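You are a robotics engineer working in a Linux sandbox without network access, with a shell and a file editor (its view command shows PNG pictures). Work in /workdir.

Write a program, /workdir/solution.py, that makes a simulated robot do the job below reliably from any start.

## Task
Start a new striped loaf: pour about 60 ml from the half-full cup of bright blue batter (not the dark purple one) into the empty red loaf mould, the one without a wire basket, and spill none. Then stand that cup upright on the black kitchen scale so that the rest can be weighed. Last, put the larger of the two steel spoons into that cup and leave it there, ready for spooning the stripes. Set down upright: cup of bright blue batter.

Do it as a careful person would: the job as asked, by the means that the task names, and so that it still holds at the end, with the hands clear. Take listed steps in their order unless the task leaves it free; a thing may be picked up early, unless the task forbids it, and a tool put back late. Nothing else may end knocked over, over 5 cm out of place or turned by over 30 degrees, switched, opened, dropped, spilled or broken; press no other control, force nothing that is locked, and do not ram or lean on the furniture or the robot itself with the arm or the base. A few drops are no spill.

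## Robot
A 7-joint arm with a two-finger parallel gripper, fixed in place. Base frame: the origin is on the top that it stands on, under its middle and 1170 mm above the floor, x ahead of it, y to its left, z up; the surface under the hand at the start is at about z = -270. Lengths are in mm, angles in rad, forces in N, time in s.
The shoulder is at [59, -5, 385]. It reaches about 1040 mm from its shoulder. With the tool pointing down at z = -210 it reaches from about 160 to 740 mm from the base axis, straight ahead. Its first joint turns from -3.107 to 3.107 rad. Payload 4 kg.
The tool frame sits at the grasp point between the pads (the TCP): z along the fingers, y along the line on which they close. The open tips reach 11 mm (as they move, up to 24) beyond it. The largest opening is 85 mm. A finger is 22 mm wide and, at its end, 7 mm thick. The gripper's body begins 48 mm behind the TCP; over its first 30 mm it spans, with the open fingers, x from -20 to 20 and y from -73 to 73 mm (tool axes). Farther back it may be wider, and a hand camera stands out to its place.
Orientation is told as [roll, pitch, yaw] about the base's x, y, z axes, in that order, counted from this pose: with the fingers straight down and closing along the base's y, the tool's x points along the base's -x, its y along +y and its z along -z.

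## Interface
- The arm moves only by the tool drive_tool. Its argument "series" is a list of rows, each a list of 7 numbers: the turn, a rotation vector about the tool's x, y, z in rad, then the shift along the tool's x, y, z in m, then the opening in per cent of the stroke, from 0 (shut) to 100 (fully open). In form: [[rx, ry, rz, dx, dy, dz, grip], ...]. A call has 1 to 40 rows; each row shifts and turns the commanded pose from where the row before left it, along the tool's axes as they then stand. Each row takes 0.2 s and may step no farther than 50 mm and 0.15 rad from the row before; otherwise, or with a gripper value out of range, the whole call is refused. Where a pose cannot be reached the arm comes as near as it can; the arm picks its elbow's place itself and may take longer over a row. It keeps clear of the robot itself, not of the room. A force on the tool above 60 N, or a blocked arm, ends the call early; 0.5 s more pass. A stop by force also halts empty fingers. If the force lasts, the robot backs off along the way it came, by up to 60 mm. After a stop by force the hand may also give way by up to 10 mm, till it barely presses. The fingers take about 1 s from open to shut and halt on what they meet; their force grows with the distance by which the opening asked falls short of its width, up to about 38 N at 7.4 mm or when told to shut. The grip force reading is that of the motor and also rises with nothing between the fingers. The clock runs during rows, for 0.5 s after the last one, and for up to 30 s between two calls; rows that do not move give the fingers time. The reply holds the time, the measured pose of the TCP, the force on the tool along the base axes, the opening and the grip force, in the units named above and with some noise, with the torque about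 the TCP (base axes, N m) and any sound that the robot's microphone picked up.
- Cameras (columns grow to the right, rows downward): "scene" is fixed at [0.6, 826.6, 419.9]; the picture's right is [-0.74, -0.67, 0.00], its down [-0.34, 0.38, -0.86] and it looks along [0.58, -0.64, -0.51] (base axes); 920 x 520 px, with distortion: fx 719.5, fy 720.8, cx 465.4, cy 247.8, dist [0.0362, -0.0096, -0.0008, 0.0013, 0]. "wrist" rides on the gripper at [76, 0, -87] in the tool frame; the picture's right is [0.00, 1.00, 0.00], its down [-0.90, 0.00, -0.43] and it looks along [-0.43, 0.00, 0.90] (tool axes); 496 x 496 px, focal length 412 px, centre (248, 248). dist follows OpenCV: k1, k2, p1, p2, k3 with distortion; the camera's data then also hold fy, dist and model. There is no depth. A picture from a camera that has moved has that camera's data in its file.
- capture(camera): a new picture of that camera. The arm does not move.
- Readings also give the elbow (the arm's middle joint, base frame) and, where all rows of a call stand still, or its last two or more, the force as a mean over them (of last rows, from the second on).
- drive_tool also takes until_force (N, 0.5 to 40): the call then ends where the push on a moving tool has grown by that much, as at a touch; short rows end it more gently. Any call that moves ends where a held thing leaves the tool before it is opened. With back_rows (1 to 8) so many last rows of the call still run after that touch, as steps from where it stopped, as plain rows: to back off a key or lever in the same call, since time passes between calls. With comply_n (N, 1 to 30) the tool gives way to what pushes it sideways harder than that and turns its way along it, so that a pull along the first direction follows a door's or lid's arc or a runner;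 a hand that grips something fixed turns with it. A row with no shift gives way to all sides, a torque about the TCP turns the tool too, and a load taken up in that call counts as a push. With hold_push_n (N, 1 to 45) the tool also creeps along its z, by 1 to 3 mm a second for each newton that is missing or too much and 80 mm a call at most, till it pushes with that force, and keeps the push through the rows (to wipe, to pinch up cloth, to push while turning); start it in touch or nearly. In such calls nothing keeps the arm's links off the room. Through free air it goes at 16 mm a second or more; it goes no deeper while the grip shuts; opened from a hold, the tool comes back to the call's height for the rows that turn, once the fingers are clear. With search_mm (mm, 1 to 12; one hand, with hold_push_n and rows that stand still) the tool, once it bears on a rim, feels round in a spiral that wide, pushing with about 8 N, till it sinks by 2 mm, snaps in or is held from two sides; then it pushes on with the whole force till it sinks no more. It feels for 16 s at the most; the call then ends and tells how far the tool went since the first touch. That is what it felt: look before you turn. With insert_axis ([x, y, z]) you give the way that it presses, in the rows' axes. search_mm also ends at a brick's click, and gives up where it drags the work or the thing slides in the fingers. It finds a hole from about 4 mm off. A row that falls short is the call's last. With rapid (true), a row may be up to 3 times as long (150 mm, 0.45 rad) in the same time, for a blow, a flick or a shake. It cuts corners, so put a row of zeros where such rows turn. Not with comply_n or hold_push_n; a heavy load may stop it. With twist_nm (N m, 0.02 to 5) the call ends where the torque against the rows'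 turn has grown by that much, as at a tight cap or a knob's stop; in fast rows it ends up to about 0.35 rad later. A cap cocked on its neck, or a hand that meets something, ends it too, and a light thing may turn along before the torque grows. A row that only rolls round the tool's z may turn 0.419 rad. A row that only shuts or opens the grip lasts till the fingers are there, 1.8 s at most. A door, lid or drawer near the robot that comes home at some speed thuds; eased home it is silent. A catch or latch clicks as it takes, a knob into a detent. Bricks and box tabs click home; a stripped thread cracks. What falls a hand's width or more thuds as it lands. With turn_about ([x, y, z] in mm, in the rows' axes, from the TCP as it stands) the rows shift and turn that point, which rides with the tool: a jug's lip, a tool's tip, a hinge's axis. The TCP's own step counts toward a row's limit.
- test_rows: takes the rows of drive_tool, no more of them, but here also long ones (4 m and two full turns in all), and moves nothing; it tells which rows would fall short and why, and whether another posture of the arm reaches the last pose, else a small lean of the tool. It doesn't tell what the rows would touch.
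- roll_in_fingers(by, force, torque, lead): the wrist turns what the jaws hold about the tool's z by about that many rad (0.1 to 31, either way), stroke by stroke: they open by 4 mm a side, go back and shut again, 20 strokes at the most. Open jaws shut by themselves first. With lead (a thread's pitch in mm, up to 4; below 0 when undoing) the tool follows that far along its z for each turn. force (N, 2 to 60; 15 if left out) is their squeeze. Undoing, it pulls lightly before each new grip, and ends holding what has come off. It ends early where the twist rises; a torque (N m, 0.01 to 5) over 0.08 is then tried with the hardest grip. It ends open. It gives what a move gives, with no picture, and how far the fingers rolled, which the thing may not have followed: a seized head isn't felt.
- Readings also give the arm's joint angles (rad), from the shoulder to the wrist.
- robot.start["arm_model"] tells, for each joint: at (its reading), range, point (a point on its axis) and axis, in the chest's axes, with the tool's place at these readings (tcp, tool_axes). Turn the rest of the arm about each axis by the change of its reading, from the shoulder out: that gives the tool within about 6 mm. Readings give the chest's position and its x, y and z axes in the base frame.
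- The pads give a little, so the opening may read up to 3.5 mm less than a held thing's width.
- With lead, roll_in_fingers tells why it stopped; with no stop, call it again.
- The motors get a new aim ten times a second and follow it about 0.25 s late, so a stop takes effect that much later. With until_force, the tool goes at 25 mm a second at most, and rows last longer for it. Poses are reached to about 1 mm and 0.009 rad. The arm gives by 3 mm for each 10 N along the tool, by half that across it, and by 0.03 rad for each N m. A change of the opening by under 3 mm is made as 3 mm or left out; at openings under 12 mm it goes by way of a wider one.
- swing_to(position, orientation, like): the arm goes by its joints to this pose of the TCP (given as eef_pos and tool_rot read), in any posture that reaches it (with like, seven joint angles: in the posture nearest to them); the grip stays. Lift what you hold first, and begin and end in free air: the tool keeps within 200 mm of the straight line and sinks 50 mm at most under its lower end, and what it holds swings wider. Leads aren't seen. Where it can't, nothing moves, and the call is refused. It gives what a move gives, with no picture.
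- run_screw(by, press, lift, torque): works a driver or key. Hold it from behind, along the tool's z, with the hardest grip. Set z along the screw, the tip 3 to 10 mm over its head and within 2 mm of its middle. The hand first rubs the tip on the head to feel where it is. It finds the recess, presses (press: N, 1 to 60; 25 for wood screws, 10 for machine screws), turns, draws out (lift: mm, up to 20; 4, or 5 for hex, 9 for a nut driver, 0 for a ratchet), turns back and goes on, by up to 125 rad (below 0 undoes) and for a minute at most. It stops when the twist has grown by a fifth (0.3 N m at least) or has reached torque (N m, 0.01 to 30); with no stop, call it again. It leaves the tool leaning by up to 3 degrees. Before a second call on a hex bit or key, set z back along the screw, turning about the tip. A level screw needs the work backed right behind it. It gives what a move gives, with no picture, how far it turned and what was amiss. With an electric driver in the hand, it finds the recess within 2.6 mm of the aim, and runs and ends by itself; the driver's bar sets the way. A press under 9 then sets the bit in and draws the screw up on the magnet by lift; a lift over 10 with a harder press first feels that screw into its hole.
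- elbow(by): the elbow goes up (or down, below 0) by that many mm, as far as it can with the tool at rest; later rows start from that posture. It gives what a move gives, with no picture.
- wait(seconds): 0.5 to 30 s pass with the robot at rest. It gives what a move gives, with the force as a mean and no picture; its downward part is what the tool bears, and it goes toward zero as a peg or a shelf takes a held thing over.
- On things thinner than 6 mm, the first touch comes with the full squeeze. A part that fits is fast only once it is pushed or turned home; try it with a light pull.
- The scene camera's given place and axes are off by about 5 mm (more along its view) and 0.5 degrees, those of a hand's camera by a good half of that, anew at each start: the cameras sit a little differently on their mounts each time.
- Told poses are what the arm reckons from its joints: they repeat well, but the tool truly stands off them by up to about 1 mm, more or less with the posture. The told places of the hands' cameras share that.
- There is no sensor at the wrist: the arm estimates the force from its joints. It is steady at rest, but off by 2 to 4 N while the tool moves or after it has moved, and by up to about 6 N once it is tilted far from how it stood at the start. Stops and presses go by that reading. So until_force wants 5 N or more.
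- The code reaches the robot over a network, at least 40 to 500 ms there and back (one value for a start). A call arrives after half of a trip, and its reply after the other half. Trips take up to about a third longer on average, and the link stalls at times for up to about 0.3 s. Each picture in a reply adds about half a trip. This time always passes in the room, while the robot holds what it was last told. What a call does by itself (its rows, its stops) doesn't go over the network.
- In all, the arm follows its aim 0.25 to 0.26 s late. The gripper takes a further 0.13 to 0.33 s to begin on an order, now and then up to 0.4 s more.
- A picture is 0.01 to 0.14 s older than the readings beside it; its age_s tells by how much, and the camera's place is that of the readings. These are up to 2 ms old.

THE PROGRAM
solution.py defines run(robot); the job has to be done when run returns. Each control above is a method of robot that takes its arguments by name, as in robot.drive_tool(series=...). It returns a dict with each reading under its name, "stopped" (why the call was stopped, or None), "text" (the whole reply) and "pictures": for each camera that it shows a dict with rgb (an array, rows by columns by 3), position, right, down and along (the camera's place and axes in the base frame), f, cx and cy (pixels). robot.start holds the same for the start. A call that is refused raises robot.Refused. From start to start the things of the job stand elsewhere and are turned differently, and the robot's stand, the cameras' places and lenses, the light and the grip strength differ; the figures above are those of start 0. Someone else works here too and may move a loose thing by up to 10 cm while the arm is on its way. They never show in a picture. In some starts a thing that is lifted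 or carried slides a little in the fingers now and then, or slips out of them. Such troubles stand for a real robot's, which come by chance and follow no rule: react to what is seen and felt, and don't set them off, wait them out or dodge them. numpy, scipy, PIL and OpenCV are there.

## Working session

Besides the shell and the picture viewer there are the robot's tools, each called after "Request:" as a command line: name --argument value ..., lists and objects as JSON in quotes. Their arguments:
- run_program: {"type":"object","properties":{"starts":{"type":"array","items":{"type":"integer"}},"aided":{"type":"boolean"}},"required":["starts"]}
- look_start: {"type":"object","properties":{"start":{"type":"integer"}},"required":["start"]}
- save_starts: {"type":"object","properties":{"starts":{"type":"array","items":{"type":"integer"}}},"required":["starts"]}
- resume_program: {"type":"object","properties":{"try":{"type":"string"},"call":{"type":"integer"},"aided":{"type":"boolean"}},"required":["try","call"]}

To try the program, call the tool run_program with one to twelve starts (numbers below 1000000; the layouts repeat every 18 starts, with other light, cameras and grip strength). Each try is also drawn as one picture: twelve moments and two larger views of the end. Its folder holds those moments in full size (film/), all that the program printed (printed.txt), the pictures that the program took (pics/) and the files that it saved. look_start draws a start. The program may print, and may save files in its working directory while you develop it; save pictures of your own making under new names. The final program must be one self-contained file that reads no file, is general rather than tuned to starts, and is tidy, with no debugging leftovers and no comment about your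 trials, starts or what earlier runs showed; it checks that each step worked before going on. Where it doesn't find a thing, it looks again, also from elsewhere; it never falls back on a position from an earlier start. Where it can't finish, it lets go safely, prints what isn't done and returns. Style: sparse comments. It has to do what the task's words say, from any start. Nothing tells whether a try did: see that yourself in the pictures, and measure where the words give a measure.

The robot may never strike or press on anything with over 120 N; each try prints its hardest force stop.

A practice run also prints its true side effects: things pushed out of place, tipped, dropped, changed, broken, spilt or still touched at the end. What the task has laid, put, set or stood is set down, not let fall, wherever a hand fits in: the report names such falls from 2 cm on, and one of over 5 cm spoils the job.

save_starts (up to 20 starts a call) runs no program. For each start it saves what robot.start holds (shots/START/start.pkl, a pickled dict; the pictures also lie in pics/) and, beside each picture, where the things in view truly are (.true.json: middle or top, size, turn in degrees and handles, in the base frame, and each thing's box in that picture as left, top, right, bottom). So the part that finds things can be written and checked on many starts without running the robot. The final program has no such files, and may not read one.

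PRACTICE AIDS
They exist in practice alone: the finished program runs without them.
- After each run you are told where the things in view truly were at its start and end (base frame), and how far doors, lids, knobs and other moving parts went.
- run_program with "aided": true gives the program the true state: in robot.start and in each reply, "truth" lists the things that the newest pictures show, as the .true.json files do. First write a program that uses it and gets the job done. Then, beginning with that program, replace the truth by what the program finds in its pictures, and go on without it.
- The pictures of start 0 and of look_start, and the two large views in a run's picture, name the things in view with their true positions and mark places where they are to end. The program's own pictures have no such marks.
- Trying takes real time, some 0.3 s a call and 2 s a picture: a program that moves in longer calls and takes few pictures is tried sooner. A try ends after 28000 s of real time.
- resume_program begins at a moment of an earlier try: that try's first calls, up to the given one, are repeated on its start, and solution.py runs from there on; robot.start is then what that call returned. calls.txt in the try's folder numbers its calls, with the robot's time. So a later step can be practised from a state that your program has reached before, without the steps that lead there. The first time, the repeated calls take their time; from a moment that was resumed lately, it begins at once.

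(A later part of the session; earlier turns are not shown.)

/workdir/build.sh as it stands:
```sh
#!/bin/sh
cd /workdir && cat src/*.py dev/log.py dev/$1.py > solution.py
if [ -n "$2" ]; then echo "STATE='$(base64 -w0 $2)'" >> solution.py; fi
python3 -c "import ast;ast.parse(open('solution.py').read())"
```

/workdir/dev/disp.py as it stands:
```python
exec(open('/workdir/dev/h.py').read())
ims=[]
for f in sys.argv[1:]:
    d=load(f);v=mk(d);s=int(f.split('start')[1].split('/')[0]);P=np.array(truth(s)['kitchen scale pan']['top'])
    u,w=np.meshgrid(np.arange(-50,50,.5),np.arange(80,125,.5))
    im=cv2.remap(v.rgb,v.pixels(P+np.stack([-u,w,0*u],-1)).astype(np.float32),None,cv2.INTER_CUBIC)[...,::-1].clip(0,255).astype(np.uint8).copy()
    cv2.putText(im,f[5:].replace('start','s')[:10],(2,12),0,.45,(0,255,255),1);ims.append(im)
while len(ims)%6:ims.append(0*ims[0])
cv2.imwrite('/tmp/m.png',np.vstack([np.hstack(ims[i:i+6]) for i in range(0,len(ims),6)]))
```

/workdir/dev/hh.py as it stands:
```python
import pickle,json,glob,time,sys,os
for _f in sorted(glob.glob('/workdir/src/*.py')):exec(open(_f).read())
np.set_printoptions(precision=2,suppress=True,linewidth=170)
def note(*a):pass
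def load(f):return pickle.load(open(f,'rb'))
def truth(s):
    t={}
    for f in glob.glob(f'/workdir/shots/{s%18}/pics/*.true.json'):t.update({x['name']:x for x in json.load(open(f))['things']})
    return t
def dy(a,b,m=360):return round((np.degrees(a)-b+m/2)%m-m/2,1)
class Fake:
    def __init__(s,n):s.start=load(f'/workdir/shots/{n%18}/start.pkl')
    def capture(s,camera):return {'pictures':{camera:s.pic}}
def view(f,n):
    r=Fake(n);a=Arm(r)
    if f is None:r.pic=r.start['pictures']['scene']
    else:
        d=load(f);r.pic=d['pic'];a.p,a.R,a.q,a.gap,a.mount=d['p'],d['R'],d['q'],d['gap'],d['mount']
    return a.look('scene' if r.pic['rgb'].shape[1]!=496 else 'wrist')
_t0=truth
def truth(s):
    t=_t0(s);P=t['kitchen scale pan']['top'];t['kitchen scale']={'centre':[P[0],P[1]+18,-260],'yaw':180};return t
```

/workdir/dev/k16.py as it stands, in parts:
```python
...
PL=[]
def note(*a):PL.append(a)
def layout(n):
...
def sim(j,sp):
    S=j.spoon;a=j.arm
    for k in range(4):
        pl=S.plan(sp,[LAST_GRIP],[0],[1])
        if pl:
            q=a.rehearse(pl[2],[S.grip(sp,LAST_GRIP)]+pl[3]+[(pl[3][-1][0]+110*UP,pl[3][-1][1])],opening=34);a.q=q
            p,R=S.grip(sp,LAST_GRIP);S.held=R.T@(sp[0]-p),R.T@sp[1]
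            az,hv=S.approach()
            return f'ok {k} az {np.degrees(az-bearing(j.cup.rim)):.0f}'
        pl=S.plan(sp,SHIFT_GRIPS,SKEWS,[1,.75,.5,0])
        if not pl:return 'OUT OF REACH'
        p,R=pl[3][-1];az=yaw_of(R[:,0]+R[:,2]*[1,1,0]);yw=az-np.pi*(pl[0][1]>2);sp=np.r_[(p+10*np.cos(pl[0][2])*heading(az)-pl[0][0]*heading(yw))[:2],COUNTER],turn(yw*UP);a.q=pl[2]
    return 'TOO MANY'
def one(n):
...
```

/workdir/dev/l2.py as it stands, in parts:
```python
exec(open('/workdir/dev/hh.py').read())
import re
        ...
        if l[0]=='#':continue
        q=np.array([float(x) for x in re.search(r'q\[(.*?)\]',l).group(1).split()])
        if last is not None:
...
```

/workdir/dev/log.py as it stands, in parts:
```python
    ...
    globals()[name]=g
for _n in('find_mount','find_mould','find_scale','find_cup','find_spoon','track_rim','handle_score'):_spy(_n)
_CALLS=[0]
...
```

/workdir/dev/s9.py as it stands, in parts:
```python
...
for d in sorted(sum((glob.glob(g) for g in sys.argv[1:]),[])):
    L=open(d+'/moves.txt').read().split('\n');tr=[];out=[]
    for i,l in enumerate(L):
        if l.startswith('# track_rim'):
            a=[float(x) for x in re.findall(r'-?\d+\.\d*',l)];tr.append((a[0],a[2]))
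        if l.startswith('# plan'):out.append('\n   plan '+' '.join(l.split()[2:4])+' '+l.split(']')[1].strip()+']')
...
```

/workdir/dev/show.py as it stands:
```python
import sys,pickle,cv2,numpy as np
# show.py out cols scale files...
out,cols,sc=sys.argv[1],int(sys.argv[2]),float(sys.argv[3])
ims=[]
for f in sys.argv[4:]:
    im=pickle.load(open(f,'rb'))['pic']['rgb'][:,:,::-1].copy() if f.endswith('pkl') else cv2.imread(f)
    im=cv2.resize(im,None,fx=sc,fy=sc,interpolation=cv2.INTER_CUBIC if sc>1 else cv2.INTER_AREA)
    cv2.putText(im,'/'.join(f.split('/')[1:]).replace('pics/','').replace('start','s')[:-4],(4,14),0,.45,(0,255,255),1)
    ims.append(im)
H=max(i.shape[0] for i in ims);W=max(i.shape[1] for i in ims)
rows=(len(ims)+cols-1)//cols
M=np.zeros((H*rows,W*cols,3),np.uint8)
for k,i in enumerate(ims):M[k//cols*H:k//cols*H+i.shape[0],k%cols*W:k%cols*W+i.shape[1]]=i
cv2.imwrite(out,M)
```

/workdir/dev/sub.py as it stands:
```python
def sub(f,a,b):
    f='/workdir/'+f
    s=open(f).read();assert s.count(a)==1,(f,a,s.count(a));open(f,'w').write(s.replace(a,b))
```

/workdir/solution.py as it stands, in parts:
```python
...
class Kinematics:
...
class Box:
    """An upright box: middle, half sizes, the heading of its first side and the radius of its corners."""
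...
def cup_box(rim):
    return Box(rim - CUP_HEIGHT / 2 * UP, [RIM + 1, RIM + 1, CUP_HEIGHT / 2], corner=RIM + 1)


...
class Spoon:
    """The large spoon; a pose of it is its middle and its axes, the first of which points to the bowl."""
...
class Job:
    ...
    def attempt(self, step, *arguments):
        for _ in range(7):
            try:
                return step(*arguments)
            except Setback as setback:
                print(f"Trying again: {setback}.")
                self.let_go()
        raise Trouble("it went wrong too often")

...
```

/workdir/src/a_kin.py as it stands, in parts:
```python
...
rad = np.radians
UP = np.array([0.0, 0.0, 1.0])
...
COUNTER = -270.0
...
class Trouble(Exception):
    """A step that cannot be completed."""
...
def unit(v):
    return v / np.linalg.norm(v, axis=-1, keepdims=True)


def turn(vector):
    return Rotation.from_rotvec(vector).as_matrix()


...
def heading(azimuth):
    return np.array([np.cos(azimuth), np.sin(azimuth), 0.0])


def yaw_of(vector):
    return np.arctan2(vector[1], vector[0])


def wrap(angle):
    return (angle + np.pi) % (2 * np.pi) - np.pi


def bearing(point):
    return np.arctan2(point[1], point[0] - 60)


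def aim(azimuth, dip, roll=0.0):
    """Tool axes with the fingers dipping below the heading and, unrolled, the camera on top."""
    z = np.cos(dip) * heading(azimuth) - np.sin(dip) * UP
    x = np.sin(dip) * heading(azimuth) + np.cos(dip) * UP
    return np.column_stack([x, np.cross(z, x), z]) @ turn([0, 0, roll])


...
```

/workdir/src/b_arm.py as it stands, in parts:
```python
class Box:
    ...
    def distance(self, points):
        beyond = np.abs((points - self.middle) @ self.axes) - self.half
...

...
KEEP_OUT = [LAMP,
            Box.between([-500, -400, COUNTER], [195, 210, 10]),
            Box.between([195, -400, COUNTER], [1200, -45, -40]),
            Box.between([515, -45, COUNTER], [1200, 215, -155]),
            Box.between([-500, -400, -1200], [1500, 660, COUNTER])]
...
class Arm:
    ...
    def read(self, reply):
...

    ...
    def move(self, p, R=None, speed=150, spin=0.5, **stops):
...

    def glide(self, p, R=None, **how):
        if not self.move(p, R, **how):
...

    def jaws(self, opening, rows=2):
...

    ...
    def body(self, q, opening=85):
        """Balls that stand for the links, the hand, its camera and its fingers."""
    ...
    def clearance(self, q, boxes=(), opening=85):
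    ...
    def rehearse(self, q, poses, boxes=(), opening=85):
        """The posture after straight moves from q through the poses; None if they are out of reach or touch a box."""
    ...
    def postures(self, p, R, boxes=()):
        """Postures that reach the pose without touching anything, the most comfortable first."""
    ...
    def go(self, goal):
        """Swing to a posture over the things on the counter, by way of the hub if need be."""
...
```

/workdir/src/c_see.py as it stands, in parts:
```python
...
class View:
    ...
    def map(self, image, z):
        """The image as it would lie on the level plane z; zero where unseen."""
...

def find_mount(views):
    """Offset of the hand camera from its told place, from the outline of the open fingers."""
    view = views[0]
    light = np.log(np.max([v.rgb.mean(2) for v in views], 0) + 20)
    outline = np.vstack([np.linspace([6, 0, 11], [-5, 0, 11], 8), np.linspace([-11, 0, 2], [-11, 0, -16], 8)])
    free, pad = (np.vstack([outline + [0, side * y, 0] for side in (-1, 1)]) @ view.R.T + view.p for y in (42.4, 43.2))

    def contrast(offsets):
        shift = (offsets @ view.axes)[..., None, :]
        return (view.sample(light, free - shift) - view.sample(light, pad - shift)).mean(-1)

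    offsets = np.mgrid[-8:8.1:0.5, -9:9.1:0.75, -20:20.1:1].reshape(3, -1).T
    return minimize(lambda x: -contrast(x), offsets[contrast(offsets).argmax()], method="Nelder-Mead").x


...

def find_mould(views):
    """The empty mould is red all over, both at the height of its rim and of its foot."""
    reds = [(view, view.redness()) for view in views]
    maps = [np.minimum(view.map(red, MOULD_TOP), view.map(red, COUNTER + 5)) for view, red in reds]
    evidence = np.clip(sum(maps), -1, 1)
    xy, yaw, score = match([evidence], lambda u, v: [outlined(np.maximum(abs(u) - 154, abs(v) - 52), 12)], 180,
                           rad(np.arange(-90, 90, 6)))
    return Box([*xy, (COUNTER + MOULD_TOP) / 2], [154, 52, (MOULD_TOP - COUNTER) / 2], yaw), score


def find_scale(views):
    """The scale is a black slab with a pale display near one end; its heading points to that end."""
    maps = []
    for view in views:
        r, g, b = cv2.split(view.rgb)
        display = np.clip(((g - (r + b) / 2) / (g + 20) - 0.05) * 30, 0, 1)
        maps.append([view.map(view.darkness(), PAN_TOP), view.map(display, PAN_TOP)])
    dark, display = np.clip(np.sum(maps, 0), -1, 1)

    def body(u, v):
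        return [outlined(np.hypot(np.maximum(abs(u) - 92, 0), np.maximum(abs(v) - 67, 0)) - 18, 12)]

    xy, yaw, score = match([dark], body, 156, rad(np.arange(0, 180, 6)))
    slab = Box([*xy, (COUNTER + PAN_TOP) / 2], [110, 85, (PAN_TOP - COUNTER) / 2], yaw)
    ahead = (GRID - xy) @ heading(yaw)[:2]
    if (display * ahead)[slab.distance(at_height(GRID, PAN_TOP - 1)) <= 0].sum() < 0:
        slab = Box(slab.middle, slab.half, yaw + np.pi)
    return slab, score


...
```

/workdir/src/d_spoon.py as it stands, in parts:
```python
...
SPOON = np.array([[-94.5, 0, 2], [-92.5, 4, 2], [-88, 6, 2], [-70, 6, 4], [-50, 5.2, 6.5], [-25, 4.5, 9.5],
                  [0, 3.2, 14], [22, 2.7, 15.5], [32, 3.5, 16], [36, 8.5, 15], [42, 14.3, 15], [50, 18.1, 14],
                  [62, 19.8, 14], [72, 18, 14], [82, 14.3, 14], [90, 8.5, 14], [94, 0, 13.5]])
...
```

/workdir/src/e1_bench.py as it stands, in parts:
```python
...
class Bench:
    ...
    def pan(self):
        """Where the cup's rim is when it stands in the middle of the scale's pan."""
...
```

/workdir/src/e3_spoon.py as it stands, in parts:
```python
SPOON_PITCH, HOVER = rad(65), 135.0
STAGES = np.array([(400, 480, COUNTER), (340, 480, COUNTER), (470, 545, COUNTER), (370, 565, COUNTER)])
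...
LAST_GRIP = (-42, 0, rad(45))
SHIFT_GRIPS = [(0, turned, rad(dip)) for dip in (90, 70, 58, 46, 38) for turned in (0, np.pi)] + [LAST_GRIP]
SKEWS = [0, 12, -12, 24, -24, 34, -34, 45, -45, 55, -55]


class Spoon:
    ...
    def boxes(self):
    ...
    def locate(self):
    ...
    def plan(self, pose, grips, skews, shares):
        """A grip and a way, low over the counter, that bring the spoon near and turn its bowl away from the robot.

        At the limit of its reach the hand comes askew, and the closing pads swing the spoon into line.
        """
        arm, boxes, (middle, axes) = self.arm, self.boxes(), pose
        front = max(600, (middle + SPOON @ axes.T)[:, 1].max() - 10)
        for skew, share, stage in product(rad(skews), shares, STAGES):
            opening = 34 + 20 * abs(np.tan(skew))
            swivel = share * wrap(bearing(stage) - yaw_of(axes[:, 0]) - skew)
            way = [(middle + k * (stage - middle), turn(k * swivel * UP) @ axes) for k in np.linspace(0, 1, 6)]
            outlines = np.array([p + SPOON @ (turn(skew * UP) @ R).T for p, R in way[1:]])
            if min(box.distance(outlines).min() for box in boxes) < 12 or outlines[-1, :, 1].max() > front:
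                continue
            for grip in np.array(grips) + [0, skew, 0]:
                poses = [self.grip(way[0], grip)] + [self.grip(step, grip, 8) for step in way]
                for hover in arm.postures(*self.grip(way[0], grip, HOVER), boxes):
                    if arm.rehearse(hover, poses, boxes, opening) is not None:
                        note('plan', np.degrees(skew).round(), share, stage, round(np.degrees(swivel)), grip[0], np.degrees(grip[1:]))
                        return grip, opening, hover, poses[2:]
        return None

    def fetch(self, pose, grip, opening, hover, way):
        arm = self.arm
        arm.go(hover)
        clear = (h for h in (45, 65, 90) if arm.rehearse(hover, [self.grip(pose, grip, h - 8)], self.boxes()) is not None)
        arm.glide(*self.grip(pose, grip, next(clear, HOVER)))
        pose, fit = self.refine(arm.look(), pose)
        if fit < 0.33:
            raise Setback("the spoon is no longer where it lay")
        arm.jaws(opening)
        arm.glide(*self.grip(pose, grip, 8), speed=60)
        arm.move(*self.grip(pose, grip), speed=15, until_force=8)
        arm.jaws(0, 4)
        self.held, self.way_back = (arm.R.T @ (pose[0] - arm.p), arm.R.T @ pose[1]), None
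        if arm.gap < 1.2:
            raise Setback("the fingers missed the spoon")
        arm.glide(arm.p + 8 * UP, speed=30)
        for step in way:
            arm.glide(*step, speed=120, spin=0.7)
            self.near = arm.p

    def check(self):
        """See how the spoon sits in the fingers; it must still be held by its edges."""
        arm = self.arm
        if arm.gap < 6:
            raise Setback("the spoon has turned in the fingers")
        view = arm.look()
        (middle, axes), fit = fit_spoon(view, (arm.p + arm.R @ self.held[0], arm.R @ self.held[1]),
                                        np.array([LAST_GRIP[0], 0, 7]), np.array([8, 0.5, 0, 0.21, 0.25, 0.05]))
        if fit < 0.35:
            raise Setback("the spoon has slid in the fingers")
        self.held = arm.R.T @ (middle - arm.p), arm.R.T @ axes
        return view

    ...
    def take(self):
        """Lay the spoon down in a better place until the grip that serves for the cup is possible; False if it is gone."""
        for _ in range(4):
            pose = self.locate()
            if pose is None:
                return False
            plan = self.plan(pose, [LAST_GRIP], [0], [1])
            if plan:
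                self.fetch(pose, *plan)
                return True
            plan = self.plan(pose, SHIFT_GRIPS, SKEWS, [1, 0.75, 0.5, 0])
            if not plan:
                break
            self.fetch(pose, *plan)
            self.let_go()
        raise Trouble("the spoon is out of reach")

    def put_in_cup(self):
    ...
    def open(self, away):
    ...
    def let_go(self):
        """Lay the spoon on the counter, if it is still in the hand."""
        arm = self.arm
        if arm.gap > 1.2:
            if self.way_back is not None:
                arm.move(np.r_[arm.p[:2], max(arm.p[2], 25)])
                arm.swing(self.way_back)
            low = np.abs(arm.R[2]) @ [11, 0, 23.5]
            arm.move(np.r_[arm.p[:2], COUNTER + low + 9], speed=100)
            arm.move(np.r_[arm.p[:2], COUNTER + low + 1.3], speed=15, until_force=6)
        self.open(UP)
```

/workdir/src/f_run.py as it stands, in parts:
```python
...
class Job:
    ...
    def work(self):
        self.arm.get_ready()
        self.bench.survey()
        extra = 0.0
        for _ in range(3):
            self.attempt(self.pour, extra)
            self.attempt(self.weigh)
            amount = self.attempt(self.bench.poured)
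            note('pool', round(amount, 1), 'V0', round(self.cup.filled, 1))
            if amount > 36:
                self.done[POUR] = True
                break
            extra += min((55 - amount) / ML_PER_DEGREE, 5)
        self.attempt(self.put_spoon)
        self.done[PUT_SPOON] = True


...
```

```bash
cd /workdir
cat > dev/k17.py <<'E'
# mover on the spoon: which are out of reach
exec(open('/workdir/dev/k16.py').read().split("if __name__")[0])
def moved(n):
    rng=np.random.default_rng(1000+n);j=layout(n%18);b=j.bench;j.cup.rim=b.pan();o=b.scale.middle[1]-200
    while 1:
        sp=j.sp[0]+rng.uniform(70,100)*heading(rng.uniform(0,6.28)),j.sp[1];pts=sp[0]+SPOON@sp[1].T
        if min(x.distance(pts).min() for x in(b.mould,b.scale))>20 and pts[:,1].max()<665+o:break
    j.sp=sp;return j
def one(n):
    j=moved(n);t0=time.time();PL.clear()
    try:r=sim(j,j.sp)
    except Trouble as e:r='TROUBLE '+str(e)
    return n,r,f'{n} L{n%18} s{j.sp[0][:2].round()} {np.degrees(yaw_of(j.sp[1][:,0])):4.0f} {r} {PL[0][1:] if PL else ""} {time.time()-t0:.0f}s'
if __name__=='__main__':
    ns=[int(x) for x in sys.argv[2].split(',')] if sys.argv[1]=='l' else range(int(sys.argv[1]),int(sys.argv[2]))
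    R=Pool(os.cpu_count()).map(one,ns,1)
    bad=[r for r in R if not r[1].startswith('ok')]
    for r in (R if sys.argv[1]=='l' else bad):print(r[2])
    print(len(bad),'of',len(R),','.join(str(r[0]) for r in bad))
E
nproc; time python3 dev/k17.py 0 144
```

```text
2
5 L5 s[746. 497.] -177 OUT OF REACH  4s
23 L5 s[746. 483.] -177 OUT OF REACH  3s
34 L16 s[716. 596.] -161 OUT OF REACH  5s
35 L17 s[531. 521.]  -11 TROUBLE the spoon cannot be brought over the cup from here (np.float64(0.0), 1, array([ 400.,  480., -270.]), 66, np.float64(-42.0), array([ 0., 45.])) 0s
36 L0 s[770. 551.] -154 OUT OF REACH  2s
56 L2 s[725. 588.]   16 OUT OF REACH  8s
70 L16 s[739. 501.] -161 OUT OF REACH  6s
75 L3 s[723. 531.]   20 OUT OF REACH  3s
77 L5 s[772. 561.] -177 OUT OF REACH  1s
88 L16 s[747. 533.] -161 OUT OF REACH  5s
90 L0 s[731. 608.] -154 OUT OF REACH  2s
95 L5 s[655. 608.] -177 OUT OF REACH  8s
96 L6 s[662. 496.]  160 OUT OF REACH  6s
104 L14 s[579. 470.]   86 OUT OF REACH  14s
111 L3 s[712. 577.]   20 OUT OF REACH  7s
113 L5 s[775. 558.] -177 OUT OF REACH  2s
126 L0 s[748. 586.] -154 OUT OF REACH  2s
131 L5 s[769. 539.] -177 OUT OF REACH  3s
142 L16 s[688. 579.] -161 OUT OF REACH  8s
19 of 144 5,23,34,35,36,56,70,75,77,88,90,95,96,104,111,113,126,131,142
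real	3m13.703s
user	6m17.203s
sys	0m1.105s
```

```bash
cd /workdir && cp -r src old/src_026 && python3 - <<'E'
exec(open('dev/sub.py').read())
f='src/e3_spoon.py'
sub(f,'''SHIFT_GRIPS = [(0, turned, rad(dip)) for dip in (90, 70, 58, 46, 38) for turned in (0, np.pi)] + [LAST_GRIP]
''','''SHIFT_GRIPS = [(0, turned, rad(dip)) for dip in (90, 70, 58, 46, 38) for turned in (0, np.pi)] + [LAST_GRIP]
END_GRIPS = [(along, turned, rad(dip)) for dip in (70, 58, 46, 38) for along, turned in ((62, np.pi), (-68, 0))]
''')
s=open(f).read()
a=s.index("        arm, boxes, (middle, axes) = self.arm, self.boxes(), pose\n        front");b=s.index("    def fetch")
s=s[:a]+'''        arm, boxes, (middle, axes) = self.arm, self.boxes(), pose
        front = max(600, (middle + SPOON @ axes.T)[:, 1].max() - 10)
        for skew, grip in product(rad(skews), np.array(grips)):
            grip, pivot = grip + [0, skew, 0], np.array([grip[0], 0, 0])
            opening = 24 + 20 * abs(np.tan(skew)) + 2 * max(np.interp(grip[0], *SPOON.T[:2]), 5)
            low = self.grip(pose, grip)
            hovers = [hover for hover in arm.postures(*self.grip(pose, grip, HOVER), boxes)
                      if arm.rehearse(hover, [low], boxes, opening) is not None]
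            for share, stage, hover in product(shares, STAGES, hovers):
                swivel = share * wrap(bearing(stage) - yaw_of(axes[:, 0]) - skew)
                way = [(middle + k * (stage - middle), turn(k * swivel * UP) @ axes) for k in np.linspace(0, 1, 6)]
                swung = pivot + (SPOON - pivot) @ turn(skew * UP).T
                outlines = np.array([p + swung @ R.T for p, R in way])
                if min(box.distance(outlines[1:]).min() for box in boxes) < 12 or outlines[-1, :, 1].max() > front:
                    continue
                poses = [self.grip(step, grip, 8) for step in way]
                if arm.rehearse(hover, [low] + poses, boxes, opening) is not None:
                    note('plan', np.degrees(skew).round(), share, stage, round(np.degrees(swivel)), grip[0], np.degrees(grip[1:]))
                    return grip, opening, hover, poses[1:]
        return None

'''+s[b:]
open(f,'w').write(s)
E
sed -i 's/pl=S.plan(sp,SHIFT_GRIPS,SKEWS,\[1,.75,.5,0\])/pl=S.plan(sp,SHIFT_GRIPS+END_GRIPS,SKEWS,[1,.75,.5,0])/' dev/k16.py
time python3 dev/k17.py l 5,23,34,35,36,56,70,75,77,88,90,95,96,104,111,113,126,131,142 | sed 's/np.float64//g; s/array//g'
```

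```text
5 L5 s[746. 497.] -177 OUT OF REACH  2s
23 L5 s[746. 483.] -177 OUT OF REACH  2s
34 L16 s[716. 596.] -161 ok 2 az 115 ((12.0), 0, ([ 400.,  480., -270.]), 0, (62.0), ([192.,  38.])) 1s
35 L17 s[531. 521.]  -11 TROUBLE the spoon cannot be brought over the cup from here ((0.0), 1, ([ 400.,  480., -270.]), 66, (-42.0), ([ 0., 45.])) 0s
36 L0 s[770. 551.] -154 ok 2 az 115 ((12.0), 0, ([ 400.,  480., -270.]), 0, (62.0), ([192.,  38.])) 1s
56 L2 s[725. 588.]   16 ok 1 az 115 ((24.0), 1, ([ 400.,  480., -270.]), 15, (-68.0), ([24., 46.])) 1s
70 L16 s[739. 501.] -161 ok 2 az 115 ((0.0), 0, ([ 400.,  480., -270.]), 0, (62.0), ([180.,  58.])) 1s
75 L3 s[723. 531.]   20 OUT OF REACH  2s
77 L5 s[772. 561.] -177 OUT OF REACH  1s
88 L16 s[747. 533.] -161 ok 2 az 115 ((0.0), 0, ([ 400.,  480., -270.]), 0, (62.0), ([180.,  46.])) 1s
90 L0 s[731. 608.] -154 OUT OF REACH  1s
95 L5 s[655. 608.] -177 ok 2 az 115 ((24.0), 0, ([ 400.,  480., -270.]), 0, (62.0), ([204.,  46.])) 1s
96 L6 s[662. 496.]  160 ok 2 az 115 ((24.0), 0, ([ 400.,  480., -270.]), 0, (62.0), ([204.,  58.])) 1s
104 L14 s[579. 470.]   86 OUT OF REACH  3s
111 L3 s[712. 577.]   20 ok 1 az 100 ((0.0), 0, ([ 370.,  565., -270.]), 0, (-68.0), ([ 0., 46.])) 1s
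113 L5 s[775. 558.] -177 OUT OF REACH  1s
126 L0 s[748. 586.] -154 OUT OF REACH  1s
131 L5 s[769. 539.] -177 OUT OF REACH  2s
142 L16 s[688. 579.] -161 ok 2 az 115 ((0.0), 0, ([ 400.,  480., -270.]), 0, (62.0), ([180.,  46.])) 1s
10 of 19 5,23,35,75,77,90,104,113,126,131
real	0m13.974s
user	0m26.579s
sys	0m0.228s
```

```bash
cd /workdir && cat > dev/k18.py <<'E'
exec(open('/workdir/dev/k17.py').read().split("if __name__")[0])
def why(j):
    a,S=j.arm,j.spoon;B=S.boxes();res=[]
    for skew,g in product(rad(SKEWS),np.array(SHIFT_GRIPS+END_GRIPS)):
        g=g+[0,skew,0];op=24+20*abs(np.tan(skew))+2*max(np.interp(g[0],*SPOON.T[:2]),5)
        low=S.grip(j.sp,g)
        qs=[q for sw in (0.1,.3,.55,.85,-.2) for q in a.kin.postures(*low,sw) if abs(q[5])<1.9 and q[3]>.15]
        if qs:
            q=max(qs,key=lambda q:a.clearance(q,B,op));pts,r=a.body(q,op)
            k=np.array([b.distance(pts)-r for b in(*KEEP_OUT,*B)]);i=np.unravel_index(k.argmin(),k.shape)
            res.append((round(k.min(),1),g[0],np.degrees(g[1:]).round(),i,len(a.postures(*S.grip(j.sp,g,HOVER),B))))
    for r in sorted(res,key=lambda r:-r[0])[:6]:print(str(r).replace('np.float64','').replace('np.int64',''))
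j=layout(5);j.cup.rim=j.bench.pan();j.sp=np.array([730,468,COUNTER]),turn(rad(-176)*UP);print(sim(j,j.sp));why(j)
j=moved(104);why(j)
j=moved(35);S=j.spoon;a=j.arm;pl=S.plan(j.sp,[LAST_GRIP],[0],[1]);print(pl[2]);print(a.rehearse(pl[2],[S.grip(j.sp,LAST_GRIP)]+pl[3]+[(pl[3][-1][0]+110*UP,pl[3][-1][1])],opening=34), j.cup.rim,j.bench.mould.middle)
E
python3 dev/k18.py
```

```text
Traceback (most recent call last):
  File "/workdir/dev/k18.py", line 1, in <module>
    exec(open('/workdir/dev/k17.py').read().split("if __name__")[0])
    ~~~~^^^^^^^^^^^^^^^^^^^^^^^^^^^^^^^^^^^^^^^^^^^^^^^^^^^^^^^^^^^^
  File "<string>", line 2
    exec(open('/workdir/dev/k16.py').read().split("
                                                  ^
SyntaxError: unterminated string literal (detected at line 2)
```

```bash
cd /workdir && sed -i '1s/.*/exec(open("\/workdir\/dev\/k17.py").read().rsplit("if __name__",1)[0])/' dev/k18.py && python3 dev/k18.py
```

```text
OUT OF REACH
((-20.0), (62.0), array([180.,  58.]), ((5), (20)), 10)
((-20.0), (62.0), array([180.,  46.]), ((5), (20)), 9)
((-20.0), (62.0), array([180.,  38.]), ((5), (20)), 10)
((-20.0), (62.0), array([192.,  58.]), ((5), (20)), 10)
((-20.0), (62.0), array([192.,  46.]), ((5), (20)), 10)
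((-20.0), (62.0), array([192.,  38.]), ((5), (20)), 10)
((-0.1), (0.0), array([-55.,  46.]), ((5), (23)), 8)
((-0.2), (0.0), array([-55.,  38.]), ((5), (23)), 9)
((-1.8), (0.0), array([-45.,  38.]), ((5), (24)), 5)
((-3.3), (0.0), array([ 0., 70.]), ((5), (15)), 10)
((-3.3), (0.0), array([-55.,  58.]), ((5), (24)), 10)
((-4.4), (0.0), array([-45.,  46.]), ((5), (24)), 9)
[-2.03 -1.63  2.97  0.88 -1.8  -0.95  0.83]
[-2.4  -1.57  3.    1.92  0.05 -1.11  0.23] [ 370.  182. -152.] [ 684.   357.  -222.5]
```

```bash
cd /workdir && cp old/src_026/e3_spoon.py src/e3_spoon.py && python3 - <<'E'
exec(open('dev/sub.py').read())
f='src/e3_spoon.py'
sub(f,'SKEWS = [0, 12, -12, 24, -24, 34, -34, 45, -45, 55, -55]','SKEWS = [0, 12, -12, 24, -24, 34, -34]\nFINGERTIPS = np.array([11, 7, 23.5])')
sub(f,'''    def check(self):
        """See how the spoon sits''','''    def plan_drag(self, pose):
        """A posture over one end of the spoon, the pose that presses the shut fingers on it, and a clear shift."""
        arm, boxes, (middle, axes) = self.arm, self.boxes(), pose
        outline = middle + SPOON @ axes.T
        least = min(12, *(box.distance(outline).min() - 1 for box in boxes))
        for along, roll, dip, skew in product((68, 80, -75), rad([0, -90, 90]), rad([70, 58, 46, 38]), range(17)):
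            spot = middle + along * axes[:, 0]
            R = aim(bearing(spot) + rad(6) * (-1) ** skew * ((skew + 1) // 2), dip, roll)
            p = spot + 4 * UP + R @ (np.sign(R[2].round(1)) * FINGERTIPS)
            for hover, stage in product(arm.postures(p + HOVER * UP, R, boxes), STAGES):
                shift = 110 * unit(stage - middle)
                way = outline + np.linspace(0, shift, 8)[:, None]
                if (min(box.distance(way).min() for box in boxes) > least
                        and arm.rehearse(hover, [(p, R), (p + shift, R)], boxes, 0) is not None):
                    note('drag', along, np.degrees([roll, dip]), skew, shift)
                    return hover, (p, R), shift
        raise Trouble("the spoon is out of reach")

    def drag(self, hover, pressed, shift):
        arm, (p, R) = self.arm, pressed
        arm.go(hover)
        arm.jaws(0)
        arm.glide(p + 18 * UP, R, speed=80)
        arm.move(p - 3 * UP, speed=8, until_force=6)
        arm.move(arm.p + shift - 1.5 * UP, speed=50)
        self.near = self.near + shift[:2]
        arm.move(arm.p + HOVER * UP)
        arm.jaws(85)

    def check(self):
        """See how the spoon sits''')
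sub(f,'''        for _ in range(4):
            pose = self.locate()''','''        for _ in range(7):
            pose = self.locate()''')
sub(f,'''            if not plan:
                break
            self.fetch(pose, *plan)
            self.let_go()
        raise Trouble("the spoon is out of reach")
''','''            if plan:
                self.fetch(pose, *plan)
                self.let_go()
            else:
                self.drag(*self.plan_drag(pose))
        raise Trouble("the spoon could not be brought within reach")
''')
sub(f,'np.abs(arm.R[2]) @ [11, 0, 23.5]','np.abs(arm.R[2]) @ FINGERTIPS')
sub('dev/k16.py','''pl=S.plan(sp,SHIFT_GRIPS+END_GRIPS,SKEWS,[1,.75,.5,0])
        if not pl:return 'OUT OF REACH'
''','''pl=S.plan(sp,SHIFT_GRIPS,SKEWS,[1,.75,.5,0])
        if not pl:
            d=S.plan_drag(sp);sp=sp[0]+d[2],sp[1];a.q=d[0];continue
''')
sub('dev/k16.py','for k in range(4):','for k in range(7):')
sub('dev/k17.py',"j.sp=sp;return j","j.sp=sp\n    if n==999:j=layout(5);j.cup.rim=j.bench.pan();j.sp=np.array([728,464,COUNTER]),turn(rad(-176)*UP)\n    return j")
E
time python3 dev/k17.py l 999,5,23,34,36,56,70,75,77,88,90,95,96,104,111,113,126,131,142 | sed 's/np.float64//g; s/array//g'
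```

```text
999 L9 s[728. 464.] -176 ok 3 az 115 (68, ([-90.,  58.]), 11, ([-109.87,    5.36,    0.  ])) 14s
5 L5 s[746. 497.] -177 ok 3 az 115 (68, ([-90.,  58.]), 1, ([-109.86,   -5.46,    0.  ])) 16s
23 L5 s[746. 483.] -177 ok 3 az 115 (68, ([-90.,  58.]), 5, ([-110.  ,   -0.99,    0.  ])) 21s
34 L16 s[716. 596.] -161 ok 3 az 115 (68, ([ 0., 46.]), 0, ([-103.22,  -38.01,    0.  ])) 8s
36 L0 s[770. 551.] -154 ok 3 az 115 (68, ([ 0., 46.]), 0, ([-108.04,  -20.65,    0.  ])) 6s
56 L2 s[725. 588.]   16 ok 1 az 115 (-75, ([ 0., 46.]), 0, ([-104.39,  -34.67,    0.  ])) 8s
70 L16 s[739. 501.] -161 ok 2 az 115 (68, ([ 0., 58.]), 3, ([-109.8 ,   -6.66,    0.  ])) 11s
75 L3 s[723. 531.]   20 TROUBLE the spoon is out of reach  33s
77 L5 s[772. 561.] -177 ok 3 az 115 (80, ([ 0., 38.]), 0, ([-107.46,  -23.48,    0.  ])) 29s
88 L16 s[747. 533.] -161 ok 2 az 115 (68, ([ 0., 46.]), 0, ([-108.74,  -16.61,    0.  ])) 10s
90 L0 s[731. 608.] -154 ok 3 az 115 (68, ([ 0., 38.]), 0, ([-102.54,  -39.81,    0.  ])) 9s
95 L5 s[655. 608.] -177 ok 2 az 115 (68, ([ 0., 58.]), 0, ([-98.3 , -49.36,   0.  ])) 10s
96 L6 s[662. 496.]  160 ok 2 az 115 (68, ([ 0., 70.]), 0, ([-109.8 ,   -6.65,    0.  ])) 9s
104 L14 s[579. 470.]   86 ok 1 az 115 (68, ([ 0., 70.]), 0, ([-109.83,    6.2 ,    0.  ])) 12s
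111 L3 s[712. 577.]   20 ok 1 az 115 (-75, ([ 0., 58.]), 0, ([-109.94,   -3.77,    0.  ])) 9s
113 L5 s[775. 558.] -177 ok 3 az 115 (80, ([ 0., 38.]), 0, ([-107.69,  -22.44,    0.  ])) 26s
126 L0 s[748. 586.] -154 ok 3 az 115 (68, ([ 0., 38.]), 0, ([-105.27,  -31.92,    0.  ])) 8s
131 L5 s[769. 539.] -177 ok 3 az 115 (68, ([ 0., 46.]), 0, ([-108.61,  -17.43,    0.  ])) 7s
142 L16 s[688. 579.] -161 ok 2 az 115 (68, ([ 0., 58.]), 0, ([-104.06,  -35.67,    0.  ])) 9s
1 of 19 75
real	2m9.289s
user	4m15.050s
sys	0m0.259s
```

```bash
cd /workdir
cat > dev/res.py <<'E'
exec(open('/workdir/dev/hh.py').read())
import re,base64
D,E=sys.argv[1:3];s=int(D.split('start')[1]);L=open(D+'/moves.txt').read().split('\n')
nums=lambda l:[float(x) for x in re.findall(r'-?\d+\.\d*',l.replace('float64',''))]
get=lambda k:[nums(l) for l in L if l.startswith('# '+k)]
q0=nums(re.search(r'q\[(.*?)\]',L[0]).group(1))
k=Kinematics(Fake(4 if q0[1]<0 else 0).start);assert (k.at[1]<0)==(q0[1]<0)
P=np.array(truth(s)['kitchen scale pan']['top']);m=get('find_mould')[-1];sc=get('find_scale')[1]
st=dict(kin=k.__dict__,mount=get('find_mount')[0],mould=(m[:3],[154,52,47.5],rad(m[3])),scale=(sc[:3],[110,85,9.5],rad(sc[3])),spare=np.r_[P[:2]+[-245,98],-171],rim=max(get('find_cup')[-2:],key=lambda f:f[3])[:3])
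src=''.join(open(f).read() for f in sorted(glob.glob('/workdir/src/*.py')))+open('/workdir/dev/log.py').read()+f'''
def restore(robot):
    import base64
    s=_pk.loads(base64.b64decode({base64.b64encode(pickle.dumps(st))!r}))
    Kinematics.__init__=lambda self,start:self.__dict__.update(s['kin'])
    j=Job(robot);j.arm.mount=np.array(s['mount']);b=j.bench
    b.mould,b.scale,b.others=Box(*s['mould']),Box(*s['scale']),[cup_box(s['spare'])];j.cup.rim=np.array(s['rim'])
    return j
'''+open(f'/workdir/dev/{E}.py').read()
open('/workdir/solution.py','w').write(src);print({k:v for k,v in st.items() if k!='kin'})
E
cat > dev/e19.py <<'E'
def run(robot):
    j=restore(robot);j.attempt(j.put_spoon);print('ok')
E
grep -n "half\b\|Box(" src/c_see.py | head; python3 dev/res.py runs/026_start59 e19; tail -6 runs/026_start59/calls.txt; tail -8 runs/026_start59/moves.txt | cut -c1-100
```

```text
142:    return Box([*xy, (COUNTER + MOULD_TOP) / 2], [154, 52, (MOULD_TOP - COUNTER) / 2], yaw), score
158:    slab = Box([*xy, (COUNTER + PAN_TOP) / 2], [110, 85, (PAN_TOP - COUNTER) / 2], yaw)
161:        slab = Box(slab.middle, slab.half, yaw + np.pi)
169:    shape = before.map(before.silhouette(Box(box.middle, box.half + 12, box.yaw).corners()), z) > 0.5
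181:        return Box([*xy, z], box.half, yaw)
{'mount': [0.22, 0.93, -3.9], 'mould': ([750.0, 368.0, -222.5], [154, 52, 47.5], np.float64(0.026179938779914945)), 'scale': ([420.0, 200.0, -260.5], [110, 85, 9.5], np.float64(1.5969762655748114)), 'spare': array([ 175.,  280., -171.]), 'rim': [418.22, 184.04, -152.0]}
89 193.6 s capture
90 197.2 s swing_to
91 200.2 s swing_to
92 200.4 s capture
93 206.3 s drive_tool
94 207.4 s drive_tool
# find_scale (array([ 420. ,  200. , -260.5]), np.float64(91.5)) 0.55
197.2 take.locate [476.1 451.1  10. ] q[ 1.18  1.29  0.04  1.26 -2.18 -0.88  0.73] F[0.8 0.2 2.5] ga
200.2 take.locate [562.9 567.5  28.5] q[ 1.07  1.53 -0.01  0.44 -2.46 -1.16  1.45] F[-0.4 -0.8  1.3]
# 27_take.locate_w
# find_spoon [730. 468.] -3.14 0.38
# fit_spoon [ 728.1  464.  -269.8] [  12.    -0.4 -176. ] 0.55
206.3 let_go [562.9 567.7  29. ] q[ 1.07  1.53 -0.01  0.44 -2.46 -1.16  1.45] F[ 0.2 -0.4  1.3] gap 
207.4 let_go.jaws [562.9 567.7  29. ] q[ 1.07  1.53 -0.01  0.44 -2.46 -1.16  1.45] F[-0.1 -0.7  1.4]
```

Request:
resume_program --try "026_start59" --call 91

```text
start 59: the program ran to its end; ended at 401 s after 78 calls; force stops 0; side effects: none; picture: runs/027_start59/film.png
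truly, at the start (base frame, mm): cup of blue batter middle [427.0, 384.0, -220.0], turned -62.0 degrees; empty loaf mould middle [750.0, 370.0, -222.0], turned 180.0 degrees; kitchen scale pan top [420.0, 182.0, -251.0], turned 180.0 degrees; spoon middle [680.0, 528.0, -261.0], turned -177.0 degrees; empty mixing cup middle [175.0, 280.0, -220.0], turned 180.0 degrees; microwave door middle [16.0, 142.0, -129.0], turned to 0.0 degrees (shut 0.0, open 100.0); soap trimming middle [-31.0, 447.0, -266.0], turned -155.0 degrees; lid middle [-255.0, 550.0, -63.0], turned 160.0 degrees; sponge middle [10.0, 295.0, -254.0]
truly, at the end (base frame, mm): cup of blue batter middle [419.0, 183.0, -201.0], turned -102.0 degrees; empty loaf mould middle [750.0, 370.0, -222.0], turned 180.0 degrees; kitchen scale pan top [420.0, 182.0, -251.0], turned 180.0 degrees; spoon middle [447.0, 163.0, -163.0], turned 144.0 degrees; lid middle [390.0, 20.0, -161.0], turned 170.0 degrees; kitchen scale middle [420.0, 200.0, -260.0], turned 180.0 degrees; bottle of patchouli oil middle [390.0, 20.0, -213.0], turned 170.0 degrees; kitchen scale tare button middle [365.0, 286.0, -251.0], slid to -0.0 (shut 0.0, open 2.0); teaspoon middle [485.0, 79.0, -263.0], turned -100.0 degrees; swirl stick middle [275.0, 220.0, -267.0], turned -89.0 degrees; empty mixing cup middle [175.0, 280.0, -220.0], turned 180.0 degrees; alcohol spray middle [428.0, -135.0, -158.0], turned 150.0 degrees; wire basket middle [752.0, 135.0, -213.0], turned -169.0 degrees; rainbow soap loaf middle [750.0, 134.0, -218.0]; kitchen roll middle [280.0, -150.0, -155.0], turned 180.0 degrees; loaf mould middle [750.0, 135.0, -217.0], turned -169.0 degrees
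truly, parts that move: microwave door turns from 0 (shut) to 100 (open) degrees: 0 at the start, 0 to 0 on the way, 0 at the end; kitchen scale tare button slides from 0 (shut) to 2 (open) mm: -0 at the start, -0 to -0 on the way, -0 at the end
ok
```

```bash
cd /workdir && sed -e 's/q\[[^]]*\]//' -e 's/; the commanded.*//' runs/027_start59/moves.txt | grep -E "^#|drag|jaws" | grep -v "_w$" | cut -c1-140 | head -48; python3 dev/show.py /tmp/m.png 5 0.62 runs/027_start59/*locate*.pkl $(ls runs/027_start59/*.pkl | tail -1)
```

```text
# 00___init__.__init___s
# find_spoon [720. 468.] -3.09 0.3
# fit_spoon [ 730.7  468.5 -269.3] [ -20.9    0.4 -175.1] 0.58
# drag 68 [-90.  58.] 9 [-109.93    3.82   -0.22]
220.8 take.drag [569.1 643.8  68.6]  F[0.2 0.7 1.4] gap 85.3 0.1  
224.0 take.drag [574.3 697.   35.9]  F[2.3 1.5 2.2] gap 85.3 0.0  
227.1 take.drag [574.8 624.9 -58. ]  F[0.8 0.1 1.2] gap 85.3 0.0  
230.3 take.drag [ 656.6  461.3 -107. ]  F[-0.6  1.1  1.1] gap 85.3 0.1  
232.6 drag.jaws [ 656.5  461.4 -107.2]  F[-0.5  0.9  1.1] gap 0.0 17.6  
235.5 take.drag [ 656.1  462.  -224. ]  F[0.4 0.  2.1] gap 0.0 17.5  
239.5 take.drag [ 656.6  462.7 -237.4]  F[-0.9  1.7  0.7] gap 0.0 17.7 stopped in row 16: the force on the tool changed by as much as was as
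243.6 take.drag [ 546.6  466.5 -238.4]  F[2.3 1.4 1.7] gap 0.0 17.9  
245.7 take.drag [ 546.8  466.7 -104.5]  F[0.  0.2 0.2] gap 0.0 17.4  
248.0 drag.jaws [ 546.8  466.9 -104.3]  F[ 0.9 -0.3 -0.8] gap 85.3 0.1  
# find_spoon [630. 480.] -2.93 0.57
# fit_spoon [ 634.7  476.3 -269.6] [  17.    -0.1 -167.4] 0.48
# drag 68 [ 0. 70.] 5 [-109.99    1.72   -0.2 ]
267.2 take.drag [520.7 488.5 -56. ]  F[-0.4  0.3  1.7] gap 85.3 0.0  
270.3 take.drag [ 570.5  462.5 -104.3]  F[-0.4  0.5  1.7] gap 85.3 0.2  
272.6 drag.jaws [ 570.5  462.7 -104.7]  F[0.5 0.  2.1] gap 0.0 18.0  
275.5 take.drag [ 570.   462.7 -222.4]  F[-0.6 -0.1  0.6] gap 0.0 18.5  
280.2 take.drag [ 571.7  464.1 -238.8]  F[-0.3 -0.4  5.4] gap 0.0 14.0  
284.3 take.drag [ 463.5  467.2 -238.7]  F[2.9 0.2 8.2] gap 0.0 13.9  
286.4 take.drag [ 461.5  465.9 -108.6]  F[ 0.7  0.2 -0.1] gap 0.0 18.9  
288.7 drag.jaws [ 461.3  465.6 -109.1]  F[0.6 0.7 0.6] gap 85.3 0.2  
# find_spoon [530. 482.] -2.95 0.52
# fit_spoon [ 526.4  478.2 -270. ] [   1.7   -0.  -167.1] 0.59
# plan 0.0 0.75 [ 340.  480. -270.] -100 0.0 [180.  70.]
# fit_spoon [ 528.5  480.4 -270. ] [  -0.9   -0.  -167.5] 0.63
310.1 fetch.jaws [ 522.5  477.5 -197. ]  F[0.6 0.8 1.3] gap 34.0 0.1  
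315.7 fetch.jaws [ 525.   479.9 -243.1]  F[0.5 1.  2. ] gap 8.0 24.2  
328.8 open.jaws [ 339.1  483.9 -242.6]  F[-0.6 -0.8  0.5] gap 35.3 0.1  
# find_spoon [338. 478.] 1.66 0.7
# fit_spoon [ 338.5  479.3 -270. ] [-2.8 -0.  93.7] 0.61
# plan 0.0 1 [ 400.  480. -270.] -39 -42.0 [ 0. 45.]
# fit_spoon [ 340.   478.8 -269.9] [-6.2 -0.1 92.8] 0.59
361.9 fetch.jaws [ 342.5  430.4 -199.3]  F[1.5 2.7 1. ] gap 34.0 0.1  
367.2 fetch.jaws [ 342.1  429.9 -243.9]  F[2.1 1.3 3.2] gap 10.5 23.9  
# fit_spoon [ 398.9  479.8 -262.2] [-1.1 -0.7 55.2] 0.75
# fit_spoon [426.1 179.9 -25.2] [ -0.2  68.1 143.6] 0.73
# sight [-0.96  0.09  0.  ] 0.82
396.6 open.jaws [ 444.4  165.2 -106.2]  F[ 0.5 -0.3  2.9] gap 35.7 0.1  
# sight [ 1.3  -1.49  0.  ] 0.76
# handle_score 0.61
```

View /tmp/m.png

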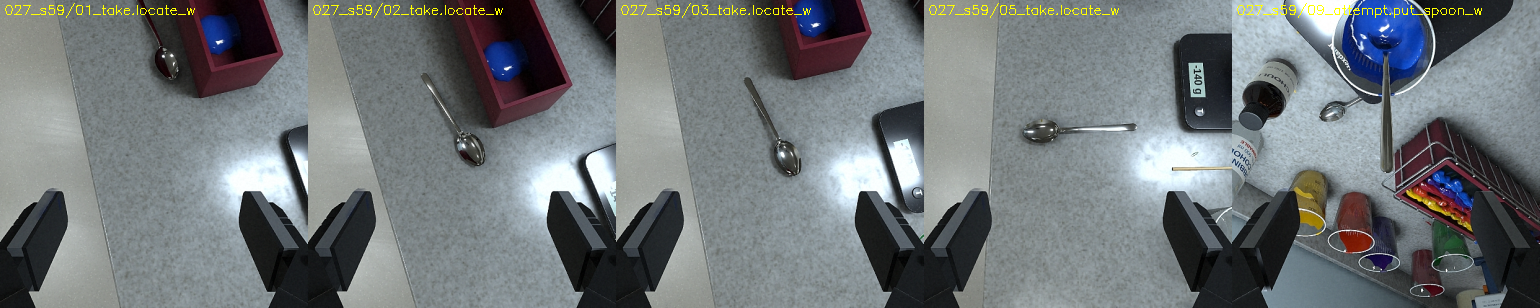

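```bash
cd /workdir && python3 dev/disp.py $(for d in runs/026_start*; do ls $d/*on_pan*_w.pkl 2>/dev/null | head -1; done); sed -i 's/if amount > 36:/if amount > 40:/' src/f_run.py; printf 'TILT=87.5\nSKEWS=[0]\n' > dev/e20.py; ./build.sh e20
```

```text
(no output)
```

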